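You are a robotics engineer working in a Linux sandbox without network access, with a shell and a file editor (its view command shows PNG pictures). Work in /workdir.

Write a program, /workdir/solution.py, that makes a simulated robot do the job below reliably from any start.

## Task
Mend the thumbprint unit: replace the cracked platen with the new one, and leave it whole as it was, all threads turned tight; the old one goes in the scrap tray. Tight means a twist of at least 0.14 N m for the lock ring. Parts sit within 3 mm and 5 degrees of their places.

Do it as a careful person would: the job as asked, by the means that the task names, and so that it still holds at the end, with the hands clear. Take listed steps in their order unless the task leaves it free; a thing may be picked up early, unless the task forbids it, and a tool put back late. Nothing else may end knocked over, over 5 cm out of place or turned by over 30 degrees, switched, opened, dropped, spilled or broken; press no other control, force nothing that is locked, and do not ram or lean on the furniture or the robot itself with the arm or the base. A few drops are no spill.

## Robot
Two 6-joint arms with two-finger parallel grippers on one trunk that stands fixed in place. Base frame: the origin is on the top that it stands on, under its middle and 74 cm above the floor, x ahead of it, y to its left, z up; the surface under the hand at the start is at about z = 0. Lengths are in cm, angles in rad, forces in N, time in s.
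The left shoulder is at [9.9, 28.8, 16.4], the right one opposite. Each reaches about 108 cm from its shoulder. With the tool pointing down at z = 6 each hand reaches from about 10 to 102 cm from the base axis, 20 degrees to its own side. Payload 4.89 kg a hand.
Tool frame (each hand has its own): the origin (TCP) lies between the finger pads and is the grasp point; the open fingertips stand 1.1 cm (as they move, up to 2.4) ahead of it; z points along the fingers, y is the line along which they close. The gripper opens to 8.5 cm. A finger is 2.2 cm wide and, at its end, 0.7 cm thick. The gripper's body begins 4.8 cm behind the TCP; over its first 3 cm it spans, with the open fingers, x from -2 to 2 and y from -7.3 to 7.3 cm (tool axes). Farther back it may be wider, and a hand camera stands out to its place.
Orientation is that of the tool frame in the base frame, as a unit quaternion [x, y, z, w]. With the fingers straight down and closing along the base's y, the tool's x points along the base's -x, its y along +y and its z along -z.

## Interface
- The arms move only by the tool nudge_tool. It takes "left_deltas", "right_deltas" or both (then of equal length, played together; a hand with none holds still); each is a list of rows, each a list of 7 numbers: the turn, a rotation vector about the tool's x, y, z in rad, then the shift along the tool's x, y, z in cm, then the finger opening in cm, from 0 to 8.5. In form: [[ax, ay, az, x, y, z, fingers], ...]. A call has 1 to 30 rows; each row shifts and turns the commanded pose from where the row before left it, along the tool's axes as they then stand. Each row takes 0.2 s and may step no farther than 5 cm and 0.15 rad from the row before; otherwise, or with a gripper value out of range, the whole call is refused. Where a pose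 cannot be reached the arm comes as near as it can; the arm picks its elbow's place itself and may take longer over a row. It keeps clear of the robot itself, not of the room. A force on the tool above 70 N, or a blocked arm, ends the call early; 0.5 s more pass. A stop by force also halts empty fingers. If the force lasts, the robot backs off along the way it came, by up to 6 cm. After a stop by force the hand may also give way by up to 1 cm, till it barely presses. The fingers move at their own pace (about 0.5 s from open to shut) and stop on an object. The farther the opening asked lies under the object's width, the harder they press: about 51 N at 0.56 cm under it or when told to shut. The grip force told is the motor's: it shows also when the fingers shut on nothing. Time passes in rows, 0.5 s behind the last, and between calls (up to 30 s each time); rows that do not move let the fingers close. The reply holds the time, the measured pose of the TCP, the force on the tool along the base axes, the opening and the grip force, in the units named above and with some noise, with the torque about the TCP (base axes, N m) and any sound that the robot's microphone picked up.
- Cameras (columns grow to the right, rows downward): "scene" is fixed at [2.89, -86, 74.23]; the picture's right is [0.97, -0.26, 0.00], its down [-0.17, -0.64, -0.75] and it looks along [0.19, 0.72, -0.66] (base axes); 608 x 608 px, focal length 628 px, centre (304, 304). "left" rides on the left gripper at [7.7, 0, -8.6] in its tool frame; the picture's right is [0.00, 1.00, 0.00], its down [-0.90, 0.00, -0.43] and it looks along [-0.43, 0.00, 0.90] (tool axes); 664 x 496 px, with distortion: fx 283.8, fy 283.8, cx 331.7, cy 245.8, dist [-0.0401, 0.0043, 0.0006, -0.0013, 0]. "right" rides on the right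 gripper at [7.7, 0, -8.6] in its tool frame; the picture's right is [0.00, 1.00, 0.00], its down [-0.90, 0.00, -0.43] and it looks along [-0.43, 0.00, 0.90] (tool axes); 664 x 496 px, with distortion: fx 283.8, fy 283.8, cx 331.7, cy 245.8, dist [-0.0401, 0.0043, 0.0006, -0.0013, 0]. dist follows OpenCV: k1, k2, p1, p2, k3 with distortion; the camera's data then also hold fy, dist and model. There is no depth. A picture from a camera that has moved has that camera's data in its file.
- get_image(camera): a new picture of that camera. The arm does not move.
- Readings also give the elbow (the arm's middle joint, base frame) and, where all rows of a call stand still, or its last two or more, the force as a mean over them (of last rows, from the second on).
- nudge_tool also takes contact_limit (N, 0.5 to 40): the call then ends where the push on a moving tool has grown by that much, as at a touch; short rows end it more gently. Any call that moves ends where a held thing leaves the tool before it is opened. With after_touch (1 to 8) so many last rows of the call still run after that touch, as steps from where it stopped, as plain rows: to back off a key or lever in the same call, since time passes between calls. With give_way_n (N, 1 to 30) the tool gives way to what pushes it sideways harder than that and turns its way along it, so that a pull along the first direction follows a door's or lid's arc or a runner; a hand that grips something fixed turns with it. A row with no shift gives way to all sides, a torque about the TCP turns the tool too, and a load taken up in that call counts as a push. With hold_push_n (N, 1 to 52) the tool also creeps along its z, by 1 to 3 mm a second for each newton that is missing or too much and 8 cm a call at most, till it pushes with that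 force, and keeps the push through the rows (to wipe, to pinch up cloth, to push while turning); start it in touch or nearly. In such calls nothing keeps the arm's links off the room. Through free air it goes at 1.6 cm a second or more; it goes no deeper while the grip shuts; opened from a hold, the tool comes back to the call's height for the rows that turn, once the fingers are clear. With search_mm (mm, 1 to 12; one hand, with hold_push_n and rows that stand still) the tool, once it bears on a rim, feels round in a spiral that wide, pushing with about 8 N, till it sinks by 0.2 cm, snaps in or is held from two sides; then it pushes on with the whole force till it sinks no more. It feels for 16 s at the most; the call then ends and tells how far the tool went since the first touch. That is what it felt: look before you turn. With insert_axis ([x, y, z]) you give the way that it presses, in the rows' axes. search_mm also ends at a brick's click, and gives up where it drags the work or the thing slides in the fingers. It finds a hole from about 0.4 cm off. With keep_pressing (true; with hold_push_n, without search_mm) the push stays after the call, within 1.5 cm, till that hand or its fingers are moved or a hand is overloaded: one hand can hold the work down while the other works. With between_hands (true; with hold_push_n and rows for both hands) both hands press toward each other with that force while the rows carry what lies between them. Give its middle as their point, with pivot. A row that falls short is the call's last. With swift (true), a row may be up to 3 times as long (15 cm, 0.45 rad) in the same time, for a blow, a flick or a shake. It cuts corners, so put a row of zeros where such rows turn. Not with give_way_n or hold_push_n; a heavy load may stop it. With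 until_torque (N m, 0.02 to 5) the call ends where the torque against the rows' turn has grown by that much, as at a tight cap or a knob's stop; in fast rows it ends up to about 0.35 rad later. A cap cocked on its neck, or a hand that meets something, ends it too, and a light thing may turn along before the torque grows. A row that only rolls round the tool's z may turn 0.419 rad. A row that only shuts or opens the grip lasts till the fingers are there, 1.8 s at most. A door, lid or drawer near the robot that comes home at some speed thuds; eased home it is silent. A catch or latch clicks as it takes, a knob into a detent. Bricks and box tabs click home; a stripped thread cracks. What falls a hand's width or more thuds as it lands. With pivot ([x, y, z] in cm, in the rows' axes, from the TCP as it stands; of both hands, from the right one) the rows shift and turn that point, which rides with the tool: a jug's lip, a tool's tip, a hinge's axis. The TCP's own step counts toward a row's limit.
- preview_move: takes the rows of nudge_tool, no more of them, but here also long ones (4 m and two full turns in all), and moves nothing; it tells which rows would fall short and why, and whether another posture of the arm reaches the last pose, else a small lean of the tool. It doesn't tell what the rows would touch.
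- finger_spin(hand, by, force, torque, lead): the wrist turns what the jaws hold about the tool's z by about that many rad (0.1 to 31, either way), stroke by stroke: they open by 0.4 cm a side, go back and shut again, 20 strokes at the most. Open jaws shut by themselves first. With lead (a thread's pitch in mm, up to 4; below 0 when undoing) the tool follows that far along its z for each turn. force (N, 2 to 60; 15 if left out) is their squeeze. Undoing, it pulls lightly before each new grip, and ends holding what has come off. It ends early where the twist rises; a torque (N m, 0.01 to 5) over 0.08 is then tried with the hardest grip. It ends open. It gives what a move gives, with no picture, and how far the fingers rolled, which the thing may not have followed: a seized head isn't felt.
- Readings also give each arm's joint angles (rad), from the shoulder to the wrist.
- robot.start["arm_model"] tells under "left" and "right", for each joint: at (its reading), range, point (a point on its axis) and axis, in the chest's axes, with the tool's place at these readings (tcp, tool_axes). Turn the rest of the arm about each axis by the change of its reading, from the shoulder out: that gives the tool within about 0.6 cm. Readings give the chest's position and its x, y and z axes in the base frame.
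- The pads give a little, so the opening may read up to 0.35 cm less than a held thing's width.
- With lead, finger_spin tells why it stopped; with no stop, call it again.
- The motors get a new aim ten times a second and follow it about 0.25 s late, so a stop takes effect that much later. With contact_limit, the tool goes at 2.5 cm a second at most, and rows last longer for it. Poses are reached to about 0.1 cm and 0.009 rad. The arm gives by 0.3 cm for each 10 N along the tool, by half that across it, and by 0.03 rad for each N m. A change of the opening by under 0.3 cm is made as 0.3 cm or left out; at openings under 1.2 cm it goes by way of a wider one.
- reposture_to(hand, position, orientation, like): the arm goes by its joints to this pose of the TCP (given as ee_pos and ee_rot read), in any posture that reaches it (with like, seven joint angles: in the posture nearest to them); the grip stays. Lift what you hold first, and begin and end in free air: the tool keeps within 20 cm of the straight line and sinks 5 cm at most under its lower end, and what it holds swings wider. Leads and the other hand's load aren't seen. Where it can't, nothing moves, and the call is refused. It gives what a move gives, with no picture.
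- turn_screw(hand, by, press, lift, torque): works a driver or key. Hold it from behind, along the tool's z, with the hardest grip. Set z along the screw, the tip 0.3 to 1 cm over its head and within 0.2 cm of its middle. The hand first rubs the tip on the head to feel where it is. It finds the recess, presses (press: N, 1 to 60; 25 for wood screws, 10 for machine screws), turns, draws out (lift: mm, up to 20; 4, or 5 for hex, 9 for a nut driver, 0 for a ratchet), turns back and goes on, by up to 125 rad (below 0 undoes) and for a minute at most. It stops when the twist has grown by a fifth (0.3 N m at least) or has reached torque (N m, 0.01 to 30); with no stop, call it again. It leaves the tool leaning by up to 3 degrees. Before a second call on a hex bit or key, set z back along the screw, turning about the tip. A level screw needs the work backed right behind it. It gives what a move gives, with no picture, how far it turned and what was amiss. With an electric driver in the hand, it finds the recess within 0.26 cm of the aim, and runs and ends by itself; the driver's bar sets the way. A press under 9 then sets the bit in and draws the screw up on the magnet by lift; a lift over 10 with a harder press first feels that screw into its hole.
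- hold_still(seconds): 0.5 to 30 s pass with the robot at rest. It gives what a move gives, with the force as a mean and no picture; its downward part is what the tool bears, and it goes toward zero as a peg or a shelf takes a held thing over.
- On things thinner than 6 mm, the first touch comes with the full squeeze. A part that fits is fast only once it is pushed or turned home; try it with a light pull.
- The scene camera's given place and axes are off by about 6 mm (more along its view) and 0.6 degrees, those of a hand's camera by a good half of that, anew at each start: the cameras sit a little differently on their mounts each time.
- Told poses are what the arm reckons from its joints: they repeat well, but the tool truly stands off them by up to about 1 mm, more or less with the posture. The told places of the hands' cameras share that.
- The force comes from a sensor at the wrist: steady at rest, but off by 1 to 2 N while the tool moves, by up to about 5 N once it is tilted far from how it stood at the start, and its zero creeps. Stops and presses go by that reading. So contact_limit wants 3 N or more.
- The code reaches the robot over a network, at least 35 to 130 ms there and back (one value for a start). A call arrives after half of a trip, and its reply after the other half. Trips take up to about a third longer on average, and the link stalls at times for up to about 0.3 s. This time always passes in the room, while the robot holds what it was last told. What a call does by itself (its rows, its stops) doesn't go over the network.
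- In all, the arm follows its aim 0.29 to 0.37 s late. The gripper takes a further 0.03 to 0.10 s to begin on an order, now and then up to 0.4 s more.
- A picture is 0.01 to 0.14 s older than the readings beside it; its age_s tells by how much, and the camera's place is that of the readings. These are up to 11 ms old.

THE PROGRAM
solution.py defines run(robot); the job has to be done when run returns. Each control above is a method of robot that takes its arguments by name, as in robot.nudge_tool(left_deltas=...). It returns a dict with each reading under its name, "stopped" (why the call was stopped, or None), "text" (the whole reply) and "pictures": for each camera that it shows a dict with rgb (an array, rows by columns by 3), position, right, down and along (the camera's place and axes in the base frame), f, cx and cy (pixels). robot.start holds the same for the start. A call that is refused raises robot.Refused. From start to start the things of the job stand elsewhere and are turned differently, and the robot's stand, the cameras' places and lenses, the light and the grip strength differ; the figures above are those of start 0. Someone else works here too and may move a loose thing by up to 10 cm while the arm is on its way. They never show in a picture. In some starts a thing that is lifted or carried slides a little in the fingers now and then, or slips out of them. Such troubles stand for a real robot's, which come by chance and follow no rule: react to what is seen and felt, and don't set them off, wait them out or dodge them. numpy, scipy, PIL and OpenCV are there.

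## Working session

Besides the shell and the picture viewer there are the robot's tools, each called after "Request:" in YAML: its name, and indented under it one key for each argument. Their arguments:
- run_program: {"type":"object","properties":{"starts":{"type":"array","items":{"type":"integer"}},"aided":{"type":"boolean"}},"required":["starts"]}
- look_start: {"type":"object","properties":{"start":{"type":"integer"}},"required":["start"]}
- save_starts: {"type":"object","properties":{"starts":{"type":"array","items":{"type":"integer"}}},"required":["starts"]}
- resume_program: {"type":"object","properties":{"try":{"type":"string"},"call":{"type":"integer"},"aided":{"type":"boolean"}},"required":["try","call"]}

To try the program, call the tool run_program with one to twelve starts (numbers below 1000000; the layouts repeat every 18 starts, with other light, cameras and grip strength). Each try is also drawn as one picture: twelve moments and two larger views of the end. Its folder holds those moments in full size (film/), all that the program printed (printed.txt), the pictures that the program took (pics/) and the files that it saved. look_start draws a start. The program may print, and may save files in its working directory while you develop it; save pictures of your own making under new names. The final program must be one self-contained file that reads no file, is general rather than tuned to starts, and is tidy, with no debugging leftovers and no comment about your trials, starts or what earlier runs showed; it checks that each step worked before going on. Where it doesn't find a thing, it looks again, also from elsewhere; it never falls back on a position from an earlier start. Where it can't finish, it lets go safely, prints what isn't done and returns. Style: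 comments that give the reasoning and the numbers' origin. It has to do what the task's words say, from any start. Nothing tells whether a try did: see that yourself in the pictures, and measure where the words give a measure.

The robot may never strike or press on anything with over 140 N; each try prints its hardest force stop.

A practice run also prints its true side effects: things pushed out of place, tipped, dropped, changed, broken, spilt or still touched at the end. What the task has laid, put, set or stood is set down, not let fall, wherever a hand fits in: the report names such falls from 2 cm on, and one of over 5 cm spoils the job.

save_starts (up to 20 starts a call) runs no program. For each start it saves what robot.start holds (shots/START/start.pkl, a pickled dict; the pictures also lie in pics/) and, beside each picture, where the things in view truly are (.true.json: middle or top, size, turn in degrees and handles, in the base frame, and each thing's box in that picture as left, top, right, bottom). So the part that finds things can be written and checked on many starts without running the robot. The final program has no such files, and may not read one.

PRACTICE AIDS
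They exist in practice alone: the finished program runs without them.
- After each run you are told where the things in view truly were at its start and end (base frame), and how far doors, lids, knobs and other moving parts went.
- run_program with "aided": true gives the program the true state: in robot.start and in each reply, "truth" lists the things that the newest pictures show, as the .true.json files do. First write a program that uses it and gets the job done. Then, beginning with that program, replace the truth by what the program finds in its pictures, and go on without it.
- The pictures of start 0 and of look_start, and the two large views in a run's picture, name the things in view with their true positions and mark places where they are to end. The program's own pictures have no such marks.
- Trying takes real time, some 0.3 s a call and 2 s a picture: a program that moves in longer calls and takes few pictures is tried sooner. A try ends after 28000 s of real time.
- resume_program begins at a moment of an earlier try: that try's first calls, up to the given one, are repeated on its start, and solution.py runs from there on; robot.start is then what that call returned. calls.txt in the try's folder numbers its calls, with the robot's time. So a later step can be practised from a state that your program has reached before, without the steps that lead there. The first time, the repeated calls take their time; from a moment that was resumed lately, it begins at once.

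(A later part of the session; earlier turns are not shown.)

```bash
cd /workdir && cat dev/src/c_hand.py dev/src/d_bench.py
```

```text
# ---------------------------------------------------------------------------------------------------
# The hands

class Trouble(Exception):
    """A step has not worked."""


class OutOfReach(Trouble):
    def __init__(self, hand):
        super().__init__(f'the {hand.side} hand cannot get to where it is needed')
        self.hand = hand


DOWN = pose_of(turn=np.pi * Y)
STILL = np.zeros(6)
AROUND = np.arange(0, 2 * np.pi, np.pi / 8)
WRIST = 2.85          # the wrist rolls 3.05 rad either way from its middle
PITCH = -0.97, 0.62   # pitched farther, the hand's body or its camera would meet the table


def tool_at(place, heading, pitch=0.0):
    """Fingers down and the camera looking along the heading; a pitch tips the fingers that way too."""
    return pose_of(place, heading * Z) @ pose_of(turn=-pitch * Y) @ DOWN


def heading_of(tool):
    turn = Rotation.from_matrix((tool @ DOWN)[:3, :3]).as_quat()
    return 2 * np.arctan2(turn[2], turn[3])


def turned(pose, angle, about=None):
    """A pose turned about the vertical through its own place, or through another."""
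    place = pose[:3, 3] if about is None else about
    return pose_of(place, angle * Z) @ shifted(pose, -place)


def backed(tool, by):
    return tool @ pose_of(-by * Z)


def lifted(tool, height):
    """A pose raised to a height, unless it is higher already."""
    return shifted(tool, max(0, height - tool[2, 3]) * Z)


def rests(tilt):
    """The ways to set down a part that is held at a tilt: its quarter turns from upright, and the hand's pitch.

    Let go within 0.2 rad of a resting pose, it drops into that.
    """
    pitches = [(abs(turns), wrapped(turns * np.pi / 2 - tilt)) for turns in (0, 1, -1, 2)]
    return [(turns, np.clip(pitch, *PITCH)) for turns, pitch in pitches if abs(pitch - np.clip(pitch, *PITCH)) < 0.2]


def grips(thing, pose):
    """The tool's poses for taking a part, each with a cost.

    A part is fitted from a grip along its axis. Any other grip costs a stop on the table, and another
    for each quarter turn that the hand's pitch cannot take out before that stop.
    """
    level = 0 if thing.period else np.arctan2(pose[2, 1], pose[2, 0])  # the spin at which the fingers close level
    floor = moved(pose, thing.points)[:, 2].min()
    for spin in level + np.arange(0, 6.28, thing.period or np.pi / 8):
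        frame = pose @ pose_of(thing.grip * Z, spin * Z)
        tilt = np.arctan2(frame[2, 0], frame[2, 2])
        for pitch in (tilt, 0, -0.25, 0.25, -0.5, *PITCH):
            if abs(frame[2, 1]) < 0.3 and PITCH[0] <= pitch <= PITCH[1]:
                held = wrapped(tilt - pitch)
                stops = 0 if thing is OLD or abs(held) < 0.1 else 1 + rests(held)[0][0]
                tool = backed(frame @ tool_at(0 * Z, 0, -held), 1.8)
                corner = moved(tool, [[-1.1, 0, 2.4], [1.1, 0, 2.4]])[:, 2].min()
                yield 6 * stops + 2 * abs(pitch) + 10 * abs(frame[2, 1]), shifted(tool, max(0, floor + 0.12 - corner) * Z)


class Hand:
    def __init__(self, robot, side, readings):
        self.robot, self.side, self.readings = robot, side, readings
        self.base = np.array(robot.start['arm_model'][side]['point'][0]) * [1, 1, 0]
        self.outward = np.sign(self.base[1])
        self.hub = tool_at((28, 12 * self.outward, 20), -0.6 * self.outward)  # in the open, amid its reach
        self.mount = np.zeros(6)
        self.calibrated = False
        self.zero = np.zeros(6)
        self.opening = 8.5
        self.held = None     # the thing in the fingers,
        self.grasp = None    # and its pose in the tool frame
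        self.dropped = None  # a thing that has slipped out, and its pose then

    def reads(self, name):
        return np.array(self.readings[f'{self.side}_{name}'], float)

    @property
    def pose(self):
        return pose_of(self.reads('ee_pos'), Rotation.from_quat(self.reads('ee_rot')).as_rotvec())

    @property
    def load(self):
        return self.pose @ self.grasp

    @property
    def lowest(self):
        """The height of the held part's lowest point, or of the fingertips."""
        return moved(self.load, self.held.points)[:, 2].min() if self.held else self.pose[2, 3] - 2.5

    @property
    def tilt(self):
        """The angle between the held part's axis and the fingers."""
        return np.arctan2(self.grasp[0, 2], -self.grasp[2, 2])

    @property
    def wrench(self):
        """Force and torque since the last tare; the third is how hard the hand bears down."""
        return np.r_[self.reads('force'), self.reads('moment')] - self.zero

    def tare(self):
        """Take the readings for no load; the sensor's zero creeps, and shifts with the tool's lean."""
        self.zero = np.r_[self.reads('force'), self.reads('moment')]

    # ----- The arm's shape. Its links' lengths are those of robot.start['arm_model'].

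    def middle(self, place):
        """The heading that leaves the wrist mid-range: the arm's plane passes 13.3 cm beside the tool."""
        away = (place - self.base)[:2]
        return np.arctan2(away[1], away[0]) + self.outward * np.arcsin(13.3 / max(13.3, np.linalg.norm(away)))

    def heading(self, tool):
        """A pose's heading, counted so that the wrist gets there without passing its stop."""
        middle = self.middle(tool[:3, 3])
        return middle + wrapped(heading_of(tool) - middle)

    def balls(self, tool, opening):
        """The arm's end as balls (x, y, z, radius): fingers, knuckles, body, flange, camera and wrist joints."""
        finger = opening / 2 + 0.4, tip_ahead(opening) - 1
        centres = moved(tool, [[0, -finger[0], finger[1]], [0, *finger], [0, -5, -5], [0, 5, -5],
                               [0, 0, -10], [0, 0, -17], [7.7, 0, -10], [0, 0, -24.2]])
        plane = self.middle(centres[-1])
        across = np.array([-np.sin(plane), np.cos(plane), 0])
        link = np.cross(tool[:3, 2], across)
        joint = centres[-1] - 10 * link / max(np.linalg.norm(link), 0.1)
        return np.c_[np.r_[centres, [joint, joint + 12.7 * self.outward * across]], [1.1, 1.1, 2.3, 2.3, 4.5, 4.5, 3.5, 5.5, 5.5, 6]]

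    def holding(self, place, heading, pitch):
        """The pose that has the held part's middle over a place, and its lowest point at that height."""
        tool = tool_at(0 * Z, heading, pitch)
        load = tool @ self.grasp
        return shifted(tool, place - np.r_[moved(load, self.held.middle)[:2], moved(load, self.held.points)[:, 2].min()])

    # ----- Moving

    def path(self, start, end, step=3.0):
        first, last = self.heading(start), self.heading(end)
        tilts = [Rotation.from_matrix((turned(tool, -heading) @ DOWN)[:3, :3]).as_rotvec()
                 for tool, heading in ((start, first), (end, last))]
        way = end[:3, 3] - start[:3, 3]
        count = int(max(np.linalg.norm(way) / step, (abs(last - first) + np.linalg.norm(tilts[1] - tilts[0])) / 0.14)) + 1
        return [pose_of(start[:3, 3] + s * way, (first + s * (last - first)) * Z)
                @ pose_of(turn=tilts[0] + s * (tilts[1] - tilts[0])) @ DOWN for s in np.linspace(0, 1, count + 1)]

    def rows(self, poses):
        steps = [np.linalg.inv(before) @ after for before, after in zip(poses, poses[1:])]
        return [[*Rotation.from_matrix(step[:3, :3]).as_rotvec(), *step[:3, 3]] for step in steps]

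    def rows_by(self, way, step):
        return self.rows(self.path(self.pose, shifted(self.pose, way), step))

    def deltas(self, rows):
        return {f'{self.side}_deltas': [[*map(float, row), float(self.opening)] for row in rows]}

    def play(self, rows, **options):
        """Run rows of six numbers; returns why they were stopped, if they were."""
        for k in range(0, len(rows), 30):
            reply = self.robot.nudge_tool(**self.deltas(rows[k:k + 30]), **options)
            self.readings.update(reply)
            if self.held and not self.holds(self.held):
                self.dropped, self.held = (self.held, self.load), None
                raise Trouble(f'the {self.dropped[0].name} slipped out of the fingers')
            if reply['stopped']:
                return reply['stopped']
        return None

    def holds(self, thing):
        # The fingers are told to shut. A part that has slid may be left held by a narrower place.
        return self.reads('finger_gap') > 0.6 * thing.width

    def fingers(self, opening):
        self.opening = opening
        self.play([STILL])

    def go(self, *targets, step=3.0):
        """Move through free air, and make sure of having arrived."""
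        for target in targets:
            for _ in range(3):  # a long way, or one begun under load, ends a few millimetres off
                if self.off(target) < 0.2:
                    break
                stopped = self.play(self.rows(self.path(self.pose, target, min(step, 2.0) if self.held else step)) + [STILL])
                # Fingers that only pressed on a part are said to lose it as they leave.
                if stopped and 'held thing' not in stopped:
                    raise Trouble(f'the {self.side} hand was stopped on its way')
            if self.off(target) > 0.5:
                raise Trouble(f'the {self.side} hand could not get to {np.round(target[:3, 3])}')

    def off(self, target):
        """How far the hand is from a pose, taken at the TCP and at two points 3 cm from it."""
        points = [0 * Z, 3 * Z, 3 * X]
        return np.linalg.norm(moved(self.pose, points) - moved(target, points), axis=1).max()

    def settle(self, target):
        """Take up the joints' play of about a millimetre, by adding what is missing till it is gone."""
        for _ in range(4):
            if self.off(target) < 0.04:
                break
            self.play(self.rows(self.path(self.pose, target, 1.0)) + [STILL])

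    def feel(self, way, limit, step=0.2):
        """Shift the hand by a vector; returns whether it met a force of limit first."""
        return bool(self.play(self.rows_by(way, step), contact_limit=limit))

    def press(self, force, goal):
        """Bear straight down toward a place till the push reaches a force."""
        for _ in range(40):
            if self.wrench[2] >= force or self.pose[2, 3] <= goal[2]:
                break
            # The joints' play shifts as they move and take load, so each step steers back to the line,
            # but leaves the hand the 0.15 cm that it gives sideways for each 10 N.
            step = 0.7 * (goal - self.pose[:3, 3] + 0.015 * self.wrench[:3])
            step[2] = -0.15 if self.wrench[2] < 15 else -0.25
            self.play(self.rows_by(step, 1.0) + [STILL])
        note('pressed', self.pose[:3, 3] - goal, self.wrench[:3])

    def ease(self):
        """Take a push or pull off again; the arm gives 0.3 cm for each 10 N, and a little more for its play."""
        if abs(self.wrench[2]) > 2:
            self.play(self.rows_by(0.035 * self.wrench[2] * Z, 0.4) + [STILL])

    def roll(self, angle, step, lead=0.0, **options):
        """Turn about the fingers' axis, clockwise from above, going down by lead for each rad."""
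        count = int(abs(angle) / step) + 1
        return self.play([np.r_[Z, lead * Z] * angle / count] * count + [STILL], **options)

    def reaches(self, *targets):
        """Whether the arm can go on through these poses; it knows its own body, but not the room."""
        poses = [self.pose]
        for target in targets:
            way = self.path(poses[-1], target)
            poses += [way[k] for k in np.unique(np.linspace(0, len(way) - 1, 30 // len(targets) + 1).astype(int))[1:]]
        return not any('fall short' in key for key in self.robot.preview_move(**self.deltas(self.rows(poses))))

    def look(self):
        picture = self.robot.get_image(camera=self.side)['pictures'][self.side]
        return View(picture, self.reads('ee_pos'), float(self.reads('finger_gap')), self.mount)


# ---------------------------------------------------------------------------------------------------
# Knowing the table, and moving over it

HIGH = 34.0   # the TCP's height for looking round: the leaflet, the tallest thing here, stands 27 cm
CLEAR = 10.2  # things are carried with their foot at this height, 1.3 cm over the whole unit
SIDES = (-2.3, -0.8, 0.8, 2.3)  # four headings, off the wrist's middle, that see a thing from all round
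# The trunk between the arms, as columns (x, y, top).
TRUNK = np.array([[x, y, 10.0] for x in range(-10, 7, 2) for y in (-3, 3)] + [[x, 0, 60.0] for x in (-6, -3, 0)])


def apart(first, second):
    """The level distance between places."""
    return np.linalg.norm((first - second)[..., :2], axis=-1)


class Bench:
    def __init__(self, robot):
        readings = dict(robot.start)
        self.hands = [Hand(robot, side, readings) for side in ('right', 'left')]
        self.hand, self.helper = self.hands
        self.table = Table()
        self.fixed = TRUNK                # columns that the hands keep away from
        self.stack = [PAIR, RING, GUIDE]  # what sits in the unit, from the bottom up
        self.at = {}                      # the last known poses of the other things that no hand holds,
        self.unsure = set()               # and which of them may no longer lie like that

    def where(self, thing):
        return shifted(self.at[UNIT], thing.seat * Z) if thing in self.stack else self.at[thing]

    # ----- Moving

    def obstacles(self, but=None):
        return np.concatenate([self.fixed] + [moved(pose, thing.tops) for thing, pose in self.at.items() if thing is not but])

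    def crowding(self, hand, tool, opening, columns):
        """A cost for coming within 3 cm of the obstacles or, but for the fingers, the table; a touch costs 9."""
        balls = hand.balls(tool, opening)
        gaps = balls[:, None, :3] - columns
        gaps[..., 2] = np.maximum(gaps[..., 2], 0)
        room = np.linalg.norm(gaps, axis=2).min(axis=1)
        room[2:] = np.minimum(room[2:], balls[2:, 2])
        return np.sum(np.maximum(3 + balls[:, 3] - room, 0) ** 3) / 3

    def choose(self, hand, options, opening, but=None):
        """Of these (cost, pose) the cheapest in reach, counting in the want of room and the wrist's turn."""
        columns, now, ranked = self.obstacles(but), hand.heading(hand.pose), []
        for cost, tool in options:
            crowding, heading = self.crowding(hand, tool, opening, columns), hand.heading(tool)
            # The wrist, 24 cm behind the TCP, cannot come down much nearer than that to its arm's base.
            cramped = max(0, 26.5 - apart(backed(tool, 24)[:3, 3], hand.base))
            if crowding < 25 and abs(heading - hand.middle(tool[:3, 3])) < WRIST:
                ranked.append((cost + crowding + 2 * cramped + 0.2 * abs(heading - now), tool))
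        for k, (cost, tool) in enumerate(sorted(ranked, key=lambda option: option[0])[:40]):
            if hand.reaches(lifted(hand.pose, 16), hand.hub, lifted(tool, 16), shifted(tool, -0.5 * Z)):
                note('chose', k, 'of', len(ranked), cost, tool[:3, 3], hand.heading(tool), lean_of(tool @ DOWN))
                return tool
        raise OutOfReach(hand)

    def travel(self, hand, target):
        """Go up, across and down to a pose, by a way that has room for the camera to swing round."""
        start = hand.pose
        headings = np.array([hand.heading(start), hand.heading(target)])
        if apart(start[:3, 3], target[:3, 3]) < 1.5 and np.ptp(headings) < 0.2 and start[:3, 2] @ target[:3, 2] > 0.98:
            return hand.go(target)
        ways, columns = [], self.obstacles()
        for cost, height in ((0, CLEAR + start[2, 3] - hand.lowest), (3, HIGH)):
            first, last = lifted(start, height), lifted(target, height)
            ways += [(cost, [first, last]), (cost + 2, [first, lifted(hand.hub, height), last])]
            for share in (0, 0.5, 1):
                place = first[:3, 3] + share * (last - first)[:3, 3]
                if np.abs(headings - hand.middle(place)).max() < WRIST:
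                    ways.append((cost + 0.5, [first, *(shifted(end, place - end[:3, 3]) for end in (first, last)), last]))
        ways.sort(key=lambda way: way[0] + max(self.crowding(hand, tool, hand.reads('finger_gap'), columns)
                                               for leg in zip(way[1], way[1][1:]) for tool in hand.path(*leg)))
        return hand.go(*next((way for _, way in ways if hand.reaches(*way, target)), ways[0][1]), target)

    def stand_by(self, hand):
        self.travel(hand, tool_at((34, 46 * hand.outward, HIGH + 2), 0))

    def look_at(self, hand, place, turn, height, back=0.0):
        """A view of a place, at a heading this far off the wrist's middle; from farther off if need be."""
        heading = hand.middle(place) + turn
        over = place * [1, 1, 0] + (-back * np.cos(heading), -back * np.sin(heading), height)
        options = [(0.6 * np.linalg.norm(aside) + 0.4 * up, tool_at(over + aside + up * Z, heading))
                   for aside in grid(8, 8) for up in (0, 8, 16) if height + up <= HIGH + 4]
        self.travel(hand, self.choose(hand, options, hand.opening))
        hand.play([STILL])
        return hand.look()

    # ----- Finding things

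    def survey(self):
        """Find the unit, the tray and the new platen, map the table, and settle which hand works."""
        for hand in self.hands:
            hand.go(lifted(hand.pose, HIGH + 2))
        # The hand that is farther out on its own side moves last, and so is not in the other's way.
        order = sorted(self.hands, key=lambda hand: hand.outward * hand.pose[1, 3])
        seen = {UNIT: [], TRAY: [], NEW: []}
        for count, (x, y, turn) in enumerate([(32, 16, 0), (20, 16, 0), (16, 12, 1.2), (26, 30, 0), (18, 14, -1.2), (42, 18, 0)]):
            for hand in order:
                hand.go(tool_at((x, hand.outward * y, HIGH), -hand.outward * turn))
            for hand in order:
                view = hand.look()
                self.table.add(view)
                for thing in seen:
                    seen[thing] += sightings(view, self.looks(thing), view.hidden())
            found = {thing: pose for thing in seen for pose in agreed(seen[thing])}
            if count and len(found) == len(seen):
                break
        else:
            raise Trouble('not found: ' + ', '.join(thing.name for thing in seen if thing not in found))
        self.at = found
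        self.map_fixed()
        self.hand, self.helper = self.hands if found[UNIT][1, 3] + found[NEW][1, 3] < 10 else self.hands[::-1]
        self.stand_by(self.helper)

    def looks(self, thing):
        return WHOLE if thing is UNIT and GUIDE in self.stack else thing

    def map_fixed(self):
        """Take whatever else covers the table to be as tall as the leaflet."""
        known = [(pose[:3, 3], thing.radius + 2) for thing, pose in self.at.items()]
        strange = self.table.strange(known + [(hand.base, 13) for hand in self.hands] + [(-2 * X, 10)])
        self.fixed = np.r_[TRUNK, self.table.CELLS[::2, ::2][strange[::2, ::2]] + 27 * Z]

    def find(self, hand, thing):
        """Look at the unit or the tray from above, and follow it if it has been moved."""
        for turn in (0, 0, 1.5, -1.5, 0.8, -0.8):
            pose = self.at[thing]
            view = self.look_at(hand, pose[:3, 3], turn, 22)
            mask = view.hidden(moved(hand.load, hand.held.points)) if hand.held else view.hidden()
            for share, seen in sightings(view, self.looks(thing), mask):
                note('find', thing.name, seen[:2, 3], np.degrees(yaw_of(seen)), share)
                if apart(seen[:3, 3], pose[:3, 3]) < 15:
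                    self.at[thing] = alike(thing, seen, pose)
                    self.unsure.discard(thing)
                    if apart(seen[:3, 3], pose[:3, 3]) < 2:
                        return
                    break
        raise Trouble(f'the {thing.name} is not to be seen')

    def calibrate(self):
        """Fit the camera's mount and the unit's pose together, to views from four sides and two heights."""
        hand, mount = self.hand, np.zeros(6)
        self.find(hand, UNIT)
        pose = self.at[UNIT]
        views = [self.look_at(hand, pose[:3, 3], turn, height) for height, sides in ((13, SIDES), (19, SIDES[::-1])) for turn in sides]
        masks = [view.hidden() if GUIDE in self.stack else view.hidden(moved(pose, STACK)) for view in views]
        pose, share = fit(views, masks, self.looks(UNIT).shapes, pose, mount=mount, reaches=(20, 14, 9, 5, 3, 2, 1.5))
        note('calibrated', mount, share)
        if share < 0.75:
            raise Trouble('the views of the unit do not agree')
        self.at[UNIT], hand.mount, hand.calibrated = pose, mount, True
        if not self.helper.calibrated:
            for view in views:
                self.table.add(view)
            self.map_fixed()

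    def locate(self, thing):
        """Search for a part that has been dropped or moved, and measure how it lies."""
        hand, last, unit = self.hand, self.at[thing][:3, 3], self.at[UNIT][:3, 3]
        hand.opening = 8.5
        self.at[thing] = pose_of(last - 20 * Z)  # out of the obstacles' way till it is found
        views, tried = [], []
        stations = np.array([[x, y, 0] for x, y in ((22, 0), (14, -18), (14, 18), (36, -18), (36, 18))], float)
        for station in (last, *sorted(stations, key=lambda station: apart(station, last))):
            views += [self.look_at(hand, station, turn, HIGH - 4) for turn in SIDES]
            places = [place for place in islice(crossings(views, [view.hidden() for view in views], thing), 12)
                      if apart(self.fixed, place).min() > 1.5 and min(apart(arm.base, place) for arm in self.hands) > 8.5]
            # One that has fallen back into the unit may not stand out from it by its colour.
            for place in places[:3] + [unit + thing.seat * Z + thing.middle] * bool(apart(unit, last) < 5):
                if all(np.linalg.norm(place - other) > 2 for other in tried):
                    tried.append(place)
                    if self.measure(thing, place):
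                        return
        raise Trouble(f'the {thing.name} is nowhere to be seen')

    def measure(self, thing, place):
        """Look closely at a place from all round; returns whether the part is there."""
        views = [self.look_at(self.hand, place, turn, max(13, place[2] + 9), 4) for turn in SIDES]
        masks = [view.hidden() for view in views]
        place = next((other for other in crossings(views, masks, thing) if np.linalg.norm(other - place) < 3), place)
        pose, worth = tumbled(views, masks, thing, place)
        note('measured', thing.name, place, pose[:3, 3], np.degrees(lean_of(pose)), worth)
        if worth > 1.0:
            self.at[thing] = pose
            self.unsure.discard(thing)
        return worth > 1.0

    # ----- Measuring again, right before a touch

    def see(self, thing, view, *hiding):
        """Measure a thing where it should be; whatever stands loose may have been shifted."""
        views, masks, pose = [view], [view.hidden(*hiding)], self.at[thing]
        fits = [fit(views, masks, thing.shapes, pose)]
        if fits[0][1] < 0.8:
            turns = np.arange(-0.3, 0.31, 0.04) if thing.period or lean_of(pose) > 0.1 else [0]
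            guess = coarse(views, masks, thing.shapes, [turned(pose, turn) for turn in turns], grid(1.8, 0.12))[0]
            fits.append(fit(views, masks, thing.shapes, guess))
        worth, pose = max(((merit(views, masks, thing, *one), one[0]) for one in fits), key=lambda one: one[0])
        note('see', thing.name, pose[:2, 3], np.degrees(yaw_of(pose)), worth, [round(float(one[1]), 2) for one in fits])
        if worth < (1.2 if thing is UNIT else 0.9):
            self.unsure.add(thing)
            raise Trouble(f'the {thing.name} is not where it was')
        self.at[thing] = pose
        return pose

    def see_unit(self, view, *hiding):
        return self.see(UNIT, view, moved(self.at[UNIT], STACK), *hiding)

    def see_held(self, hand, view, carried=True):
        """Measure how the held part sits in the fingers; returns its pose."""
        pose = in_fingers(view, hand.held, view.tool @ hand.grasp, carried)
        note('held', hand.held.name, (np.linalg.inv(view.tool) @ pose - hand.grasp)[:3, 3], np.degrees(hand.tilt))
        hand.grasp = np.linalg.inv(view.tool) @ pose
        return pose
```

```bash
cd /workdir && cat dev/src/e_handling.py
```

```text
# ---------------------------------------------------------------------------------------------------
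# Taking parts and setting them down

LEAD = 0.15 / (2 * np.pi)  # the ring's travel for each rad; its thread has a pitch of 1.5 mm


class Handling(Bench):
    def close_on(self, thing, pose):
        hand = self.hand
        hand.tare()
        hand.fingers(0)
        note('closed', thing.name, hand.reads('finger_gap'), hand.wrench[:3])
        if thing in self.stack:
            self.stack.remove(thing)
        if abs(hand.reads('finger_gap') - thing.width) > 0.4:
            hand.fingers(thing.opening)
            self.at[thing] = pose
            self.unsure.add(thing)
            raise Trouble(f'the fingers missed the {thing.name}')
        self.at.pop(thing, None)
        self.unsure.discard(thing)
        # The pads centre it and square it up, leaving only its tilt about the line between them.
        hand.held, hand.grasp = thing, np.linalg.inv(hand.pose) @ pose
        squared = pose_of(moved(hand.grasp, thing.grip * Z) * [1, 0, 1], (np.pi - hand.tilt) * Y) @ pose_of(-thing.grip * Z)
        hand.grasp = alike(thing, squared, hand.grasp)
        self.see_held(hand, hand.look(), carried=False)

    def let_go(self, hand, sure=False):
        thing, self.at[hand.held], hand.held = hand.held, hand.load, None
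        if not sure:
            self.unsure.add(thing)
        hand.fingers(thing.opening)

    def fetch(self, thing):
        """Take a part, from the unit or wherever it lies, and lift it clear."""
        hand = self.hand
        if hand.held is thing:
            return
        if hand.held:
            self.park(hand)
        if thing in self.unsure:
            self.locate(thing)
        pose = self.where(thing)
        grip = np.linalg.inv(pose) @ self.choose(hand, grips(thing, pose), thing.opening, thing)
        hand.opening = thing.opening
        top = moved(pose, thing.points)[:, 2].max()
        for _ in range(3):  # with the fingertips 1.5 cm over it
            self.travel(hand, lifted(pose @ grip, top + 4))
            before, view = pose, hand.look()
            pose = shifted(self.see_unit(view), thing.seat * Z) if thing in self.stack else self.see(thing, view)
            if apart(before[:3, 3], pose[:3, 3]) < 0.4:
                break
        hand.go(lifted(pose @ grip, top + 3))
        if hand.feel((pose @ grip - hand.pose)[:3, 3], 5, 0.3):
            if thing not in self.stack:
                self.unsure.add(thing)
            raise Trouble(f'the fingers met something on their way to the {thing.name}')
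        hand.settle(pose @ grip)
        self.close_on(thing, pose)
        if thing is RING:
            self.unscrew()
        self.lift_off()

    def get(self, thing):
        """Take a part along its axis; one that had to be taken otherwise is stood up and taken anew."""
        for _ in range(5):
            self.fetch(thing)
            if abs(self.hand.tilt) < 0.15:
                return
            self.park(self.hand)
        raise Trouble(f'the {thing.name} could not be stood up')

    def lift_off(self):
        """Draw the held part straight up.

        A push fit may hold more than the 18 N that the unit weighs. So the pull is kept to the 12 N that
        4.5 mm of the arm's give make, and the part is rocked about its foot, ever wider, till it is free.
        """
        hand = self.hand
        hand.play(hand.rows_by(0.45 * Z, 0.16) + [STILL])
        for rock, axis in product((0.015, 0.03, 0.045, 0.06, 0.08), (X, Y)):
            note('pull', rock, hand.wrench[:3])
            if hand.wrench[2] > -5:
                return hand.go(shifted(hand.pose, max(0, CLEAR - hand.lowest) * Z), step=0.6)
            hand.play([np.r_[sense * rock * axis, 0, 0, 0] for sense in (1, 0, -1, -1, 0, 1, 0)], pivot=list(hand.grasp[:3, 3]))
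        raise Trouble(f'the {hand.held.name} does not come off')

    def free_spots(self, hand):
        """Spots of bare table with room for the open hand, each with a cost; near the unit is cheap."""
        cells = self.table.CELLS
        room = cv2.distanceTransform(self.table.bare.astype(np.uint8), cv2.DIST_L2, 5)
        for thing, pose in self.at.items():
            room = np.minimum(room, apart(cells, pose[:3, 3]) - thing.radius)
        for column in self.fixed:
            room = np.minimum(room, apart(cells, column) - 3)
        # The helper's side is left to the helper.
        cost = 8 - np.minimum(room, 8) + 0.2 * apart(cells, self.at[UNIT][:3, 3]) + 0.1 * np.maximum(0, -hand.outward * cells[..., 1])
        cost[(room < 4.5) | (abs(apart(cells, hand.base) - 48) > 20)] = np.inf
        while cost.min() < np.inf:
            spot = cells[np.unravel_index(cost.argmin(), cost.shape)]
            yield cost.min(), spot
            cost[apart(cells, spot) < 6] = np.inf

    def set_down(self, hand, spots, within=None):
        """Set the held part down on the best of these (cost, spot), upright if the hand can pitch so."""
        thing = hand.held
        for _ in range(3):
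            tilt, now = hand.tilt, heading_of(hand.pose)
            tool = self.choose(hand, [(cost + 8 * turns + 15 * abs(lean), hand.holding(spot, now + turn, pitch + lean))
                                      for (cost, spot), (turns, pitch), turn, lean in product(spots, rests(tilt), AROUND, (0, 0.18, -0.18))
                                      if PITCH[0] <= pitch + lean <= PITCH[1]], thing.opening, within)
            self.travel(hand, shifted(tool, 4.5 * Z))
            if hand.calibrated:
                self.see_held(hand, hand.look())
            if abs(hand.tilt - tilt) < 0.1:
                break
        floor = spots[0][1][2]
        if not hand.feel((floor - 1.5 - hand.lowest) * Z, 4, 0.2) or hand.lowest > floor + 1.3:
            self.table.bare[apart(self.table.CELLS, hand.load[:3, 3]) < 3] = False
            raise Trouble(f'the {thing.name} did not come down on a free spot')
        note('set', thing.name, hand.load[:3, 3], hand.lowest)
        upright = lean_of(hand.load) < 0.25 and abs(hand.tilt) < 0.3
        self.let_go(hand, sure=upright)
        if upright:
            self.at[thing] = pose_of(self.at[thing][:3, 3] * [1, 1, 0] + floor * Z, yaw_of(self.at[thing]) * Z)
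        hand.go(shifted(hand.pose, 6 * Z), step=1.5)

    def park(self, hand):
        self.set_down(hand, list(islice(self.free_spots(hand), 8)))

    # ----- The thread

    def swing(self, sense):
        """The farthest heading, one way round, to which the hand can roll where it is."""
        hand, place = self.hand, self.hand.pose[:3, 3]
        headings = np.linspace(hand.middle(place) + sense * 2.5, hand.heading(hand.pose), 8)
        return next((heading for heading in headings if hand.reaches(tool_at(place, heading))), headings[-1])

    def regrip(self, heading, force):
        """Let go of the ring, roll to a heading, take it again and bear down on it.

        The joints' play drags the unit a little with each stroke, so the hand centres on it anew.
        """
        hand = self.hand
        hand.ease()
        foot, above = hand.load[:3, 3], (RING.grip + 1.8) * Z
        self.let_go(hand)
        hand.go(tool_at(foot + above, heading_of(hand.pose)))
        hand.roll(hand.heading(hand.pose) - heading, 0.4)
        pose = shifted(self.see_unit(hand.look()), foot[2] * Z)
        hand.settle(tool_at(pose[:3, 3] + above, heading))
        self.close_on(RING, pose)
        hand.press(force, hand.pose[:3, 3] - 0.5 * Z)

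    def unscrew(self):
        """Undo the held ring, about three turns, till a light pull lifts it."""
        hand = self.hand
        for _ in range(20):
            level = hand.pose
            if not hand.feel(0.5 * Z, 5, 0.1):
                return
            hand.settle(level)
            # The unit stands loose: the push keeps it from turning along while the ring is still tight.
            self.regrip(self.swing(-1), 12)
            hand.roll(-0.5, 0.05, LEAD)
            note('loosened', hand.wrench)
            if hand.wrench[5] < -0.3:
                break
            hand.ease()
            hand.roll(hand.heading(hand.pose) - self.swing(1), 0.25, LEAD)
        raise Trouble('the lock ring does not come off')

    def screw(self):
        """Run the held ring down its thread, and tighten it to 0.25 N m: as it was, and well over the 0.14 asked."""
        hand = self.hand
        for _ in range(20):
            self.regrip(self.swing(1), 3)
            # A stop takes hold 0.35 s late, and the twist rises steeply; so even the free turns are slow.
            if hand.roll(hand.heading(hand.pose) - self.swing(-1), 0.06, LEAD, until_torque=0.12):
                note('snug', hand.load[:3, 3], hand.wrench)
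                self.regrip((self.swing(1) + self.swing(-1)) / 2 + 0.4, 10)
                for _ in range(25):
                    hand.roll(0.03, 0.05, LEAD)
                    note('tighten', hand.wrench[5])
                    if hand.wrench[5] > 0.25:
                        return
        raise Trouble('the lock ring does not get tight')
```

```bash
cd /workdir && cat dev/src/f_job.py dev/debug.py
```

```text
# ---------------------------------------------------------------------------------------------------
# The job

# mouth: the height at which the part's foot meets the stack.  past: that at which it is past all rims.
# push: the force to bring it there.  tips: the opening at which the fingertips stand on its top.
# home: the force that seats it; push fits take up to 45 N, and the seal's is a light one.
Fit = namedtuple('Fit', 'mouth past push tips home')
FITS = {NEW: Fit(6.3, 5.9, 4, 0.6, 3), SEAL: Fit(8.7, 8.1, 20, 2.45, 25),
        RING: Fit(8.7, 6.2, 4, 3.0, 3), GUIDE: Fit(8.7, 5.6, 5, 3.6, 47)}


class Job(Handling):
    def __init__(self, robot):
        super().__init__(robot)
        self.troubles = Trouble, robot.Refused

    # ----- Taking the unit apart

    def set_aside(self, thing):
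        self.fetch(thing)
        self.park(self.hand)

    def part_them(self):
        """Lift out the seal, and pull the cracked platen out of it with the other hand.

        The hands meet at a right angle, each pitched 45 degrees toward the other: the helper takes the
        platen's foot from the side, and the working hand draws the seal off along its fingers.
        """
        if OLD in (*self.at, self.helper.held):
            return
        self.get(PAIR)
        hand, helper = self.hand, self.helper
        across = -hand.outward * np.pi / 2
        places = np.array([[x, -y * hand.outward, 17.0] for x in (28, 34) for y in (3, 8)])
        self.travel(hand, self.choose(hand, [(0.2 * apart(place, places[0]), tool_at(place, across, np.pi / 4))
                                             for place in places], PAIR.width))
        view = hand.look()
        pair = self.see_held(hand, view)
        # The 2.2 cm wide fingers pass 4 mm beyond the seal, their pads' ends 1.1 cm past the platen's axis.
        side = backed(tool_at(moved(pair, 0.3 * Z), -across, np.pi / 4), 1.3)
        helper.opening = 5
        self.travel(helper, backed(side, 9))
        try:
            helper.go(backed(side, 3.5))
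            if helper.feel((side - helper.pose)[:3, 3], 6, 0.4):
                raise Trouble('the hands met')
            helper.settle(side)
            helper.fingers(0)
            glass = view.cover(np.zeros(view.rgb.shape[:2], np.uint8), moved(pair, drum(1.8, OLD.height)), 0) > 0
            note('helper', helper.reads('finger_gap'), OLD.colour(*view.tints)[glass].mean())
            if abs(helper.reads('finger_gap') - OLD.width) < 0.3:
                self.pull_apart(pair)
            elif helper.holds(OLD) or OLD.colour(*view.tints)[glass].mean() > 0.2:
                raise Trouble('the helper missed the cracked platen')
            else:  # nothing to feel and nothing to see: it has not come along
                self.at[OLD] = shifted(self.at[UNIT], OLD.seat * Z)
                self.unsure.add(OLD)
            hand.held, hand.grasp = SEAL, hand.grasp @ pose_of((SEAL.seat - PAIR.seat) * Z)
        finally:
            if not helper.held:
                helper.fingers(5)
            helper.go(backed(side, 9), tool_at(backed(side, 9)[:3, 3] + 12 * helper.outward * Y, -across))

    def pull_apart(self, pair):
        hand, helper = self.hand, self.helper
        helper.grasp = np.linalg.inv(helper.pose) @ pair
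        try:
            hand.go(shifted(hand.pose, 3.5 * pair[:3, 2]), step=0.12)
        except Trouble:
            if hand.dropped and helper.holds(OLD):  # the seal has stayed on the glass
                hand.dropped, helper.held = None, PAIR
            raise
        if not helper.holds(OLD):
            raise Trouble('the helper lost the cracked platen')
        helper.held = OLD

    def scrap(self):
        """Lay the cracked platen in the tray; the working hand does it if the helper has had to put it down."""
        if self.helper.held is OLD:
            self.stand_by(self.hand)
            hand = self.helper
        else:
            self.fetch(OLD)
            hand = self.hand
        self.find(hand, TRAY)
        # The floor lies 0.4 cm up, and the open fingers need 3.2 cm to the walls.
        self.set_down(hand, [(0.5 * np.hypot(x, y), moved(self.at[TRAY], (x, y, 0.4))) for x in (0, -3, 3) for y in (0, -1.5, 1.5)], TRAY)
        self.find(hand, TRAY)
        if np.any(np.abs((np.linalg.inv(self.at[TRAY]) @ self.at[OLD])[:2, 3]) > (6.5, 5)):
            raise Trouble('the cracked platen lies beside the tray')
        self.stand_by(self.helper)

    # ----- Putting it together

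    def put_in(self, thing):
        hand = self.hand
        self.get(thing)
        self.bring(FITS[thing].mouth + 0.4)
        self.lower()
        if thing is RING:
            self.screw()
        hand.ease()
        self.let_go(hand)
        self.press_home(thing)
        del self.at[thing]
        self.unsure.discard(thing)
        self.stack.append(thing)

    def bring(self, height):
        """Hold the part upright on the unit's axis with its foot at this height, measuring both in one picture."""
        hand, thing, unit = self.hand, self.hand.held, self.at[UNIT]
        # The guide fits any of four ways round, but goes back as it was if the wrist allows.
        heading = heading_of(hand.pose) + yaw_of(unit) - yaw_of(hand.load)
        options = [(10 * bool(thing.period and turn), hand.holding(unit[:3, 3] + thing.seat * Z, heading + turn, -hand.tilt))
                   for turn in AROUND[::4 if thing.period else 1]]
        self.travel(hand, shifted(self.choose(hand, options, thing.opening), (CLEAR - thing.seat) * Z))
        for _ in range(5):
            view = hand.look()
            held = self.see_held(hand, view)
            goal = alike(thing, shifted(self.see_unit(view, moved(held, thing.points)), height * Z), held)
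            note('line', (goal - held)[:3, 3])
            if abs(hand.tilt) > 0.3:
                raise Trouble(f'the {thing.name} has turned in the fingers')
            hand.settle(goal @ np.linalg.inv(hand.grasp))
            if np.linalg.norm((goal - held)[:3, 3]) < 0.12:
                return

    def lower(self):
        """Lower the held part onto the stack, trying round about if it meets a rim."""
        hand, thing = self.hand, self.hand.held
        goal = hand.pose[:3, 3] + (thing.seat - 0.15 - hand.load[2, 3]) * Z
        hand.tare()
        for radius, angle in [(0, 0), *product((0.08, 0.16), np.arange(6) * np.pi / 3)]:
            aim = goal + (radius * np.cos(angle), radius * np.sin(angle), 0)
            if radius:
                hand.ease()
                hand.settle(shifted(hand.pose, (aim - hand.pose[:3, 3]) * [1, 1, 0] + 0.15 * Z))
            hand.press(FITS[thing].push, aim)
            note('lowered', thing.name, radius, hand.load[:3, 3])
            if hand.load[2, 3] < FITS[thing].past:
                return
        # It cannot sit in the fingers as it seems to; a fresh grip is known better.
        hand.ease()
        self.lift_off()
        self.park(hand)
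        raise Trouble(f'the {thing.name} does not go in')

    def press_home(self, thing):
        """Press on a part's top with the fingertips; their height then tells whether it is in its place."""
        hand = self.hand
        hand.go(lifted(hand.pose, 13), step=1.5)
        unit, heading = self.see_unit(hand.look()), heading_of(hand.pose)
        hand.opening = FITS[thing].tips
        home = unit[:3, 3] + (thing.seat + thing.height + tip_ahead(hand.opening)) * Z
        hand.settle(tool_at(home * [1, 1, 0] + 12.2 * Z, heading))
        hand.tare()
        hand.press(FITS[thing].home, home - 0.4 * Z)
        proud = hand.pose[2, 3] - home[2]
        note('home', thing.name, proud)
        hand.ease()
        hand.go(lifted(hand.pose, 14), step=1.5)
        if abs(proud) > 0.2:
            raise Trouble(f'the {thing.name} sits {10 * proud:+.0f} mm off its place')

    # ----- When a step goes wrong

    def get_clear(self):
        """Raise both hands, leaving a part that is stuck in the unit there, and take note of what has fallen."""
        for hand in (self.hand, self.helper):
            with suppress(*self.troubles):
                if hand.pose[2, 3] < 13:
                    hand.ease()
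                    if hand.held and hand.feel(0.8 * Z, 6, 0.1):
                        hand.ease()
                        self.let_go(hand)
                hand.go(lifted(hand.pose, 16), step=1.0)
            if hand.dropped:
                (thing, self.at[thing]), hand.dropped = hand.dropped, None
                self.unsure.add(thing)

    def recover(self, change_hands):
        """Make ready for another try: with the helper empty and out of the way, and the unit found again."""
        if UNIT not in self.at:
            return
        if change_hands:
            self.hand, self.helper = self.helper, self.hand
        if self.helper.held:
            self.stand_by(self.hand)
            self.park(self.helper)
        self.stand_by(self.helper)
        if self.hand.calibrated:
            self.find(self.hand, UNIT)
        else:
            self.calibrate()

    def attempt(self, step):
        """Try a step till it works, eight times at most; returns whether it did."""
        trouble = None
        for _ in range(8):
            try:
                if trouble:
                    self.recover(isinstance(trouble, OutOfReach) and trouble.hand is self.hand)
                step()
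                return True
            except self.troubles as error:
                trouble = error
                print('Trouble:', trouble)
                note('TROUBLE', trouble)
                self.get_clear()
        return False

    def leave(self):
        """Put down whatever is still held, and take both hands away."""
        for hand in sorted(self.hands, key=lambda hand: bool(hand.held)):
            with suppress(*self.troubles):
                if hand.held:
                    self.park(hand)
            with suppress(*self.troubles):
                self.stand_by(hand)


def run(robot):
    job = Job(robot)
    steps = {'find the things': job.survey,
             'measure the unit': job.calibrate,
             'take off the finger guide': partial(job.set_aside, GUIDE),
             'undo the lock ring': partial(job.set_aside, RING),
             'take the cracked platen out': job.part_them,
             'set the seal aside': partial(job.set_aside, SEAL),
             'lay the cracked platen in the tray': job.scrap,
             **{f'put in the {thing.name}': partial(job.put_in, thing) for thing in FITS}}
    undone = list(steps)
    for name, step in steps.items():
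        note('STEP', name)
        if job.attempt(step):
            undone.remove(name)
        elif step != job.scrap:  # the unit can be made whole without that one
            break
    job.leave()
    print('Not done: ' + '; '.join(undone) if undone else 'The unit is mended.')


# ===== development hooks =====
import pickle, traceback
np.set_printoptions(precision=2, suppress=True, linewidth=250)
_log = open('log.txt', 'w'); _n = [0]; _state = {}
def note(*a):
    f = lambda x: round(float(x), 2) if isinstance(x, (float, np.floating)) else x
    print(f"{_state['r'].get('time', 0):6.1f} c{_state.get('calls', 0)}", *map(f, a), file=_log, flush=True)
def _look(self):
    got = self.robot.get_image(camera=self.side); picture = got['pictures'][self.side]
    pic = dict(picture); pic['truth'] = got.get('truth'); pic['cam'] = self.side; pic['mount'] = self.mount.copy()
    pic['reply'] = {k: v for k, v in self.readings.items() if k not in ('pictures', 'arm_model', 'truth')}
    pic['held'] = self.held and self.held.name; pic['grasp'] = self.grasp
    pic['rgb'] = cv2.imencode('.png', pic['rgb'])[1]
    pickle.dump(pic, open(f'v{_n[0]:03d}.pkl', 'wb'))
    t = {x['name']: x for x in got.get('truth') or []}
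    note(f'  v{_n[0]:03d}', self.side[0], self.pose[:3, 3], round(self.heading(self.pose), 2), ' '.join(
        f"{k.split()[-1][:4] if k != 'cracked platen' else 'old'}{x['centre'][0]},{x['centre'][1]},{x['foot_top_z'][0]}" + (f"/t{x['tilt']}" if x['tilt'] else '') + (f"/y{x['yaw']:.0f}" if k in ('thumbprint unit', 'finger guide') else '')
        for k, x in t.items() if 'centre' in x and k not in ('leaflet',)))
    _n[0] += 1
    return View(picture, self.reads('ee_pos'), float(self.reads('finger_gap')), self.mount)
Hand.look = _look
class _Spy:
    def __init__(s, robot): s._r = robot; s.start = robot.start; s.Refused = robot.Refused
    def __getattr__(s, name):
        def call(**kw):
            _state['calls'] = _state.get('calls', 0) + 1
            got = getattr(s._r, name)(**kw)
            if got.get('stopped') and not (kw.get('contact_limit') and 'changed by' in got['stopped']): note('   STOP', got['stopped'][:200])
            for k in got:
                if 'sound' in k or 'heard' in k: note('   SOUND', got[k])
                if 'fall short' in k: note('   SHORT', k, str(got[k])[:200])
            return got
        return call
_init = Hand.__init__
def _hinit(self, robot, side, readings): _init(self, robot, side, readings); _state['r'] = readings
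Hand.__init__ = _hinit
_run = run
def run(robot):
    try: _run(_Spy(robot))
    except Exception as e:
        note('CRASH', traceback.format_exc()); print('CRASH', repr(e))
    print('time', _state['r']['time'], 'calls', _state['calls'], 'pics', _n[0])
```

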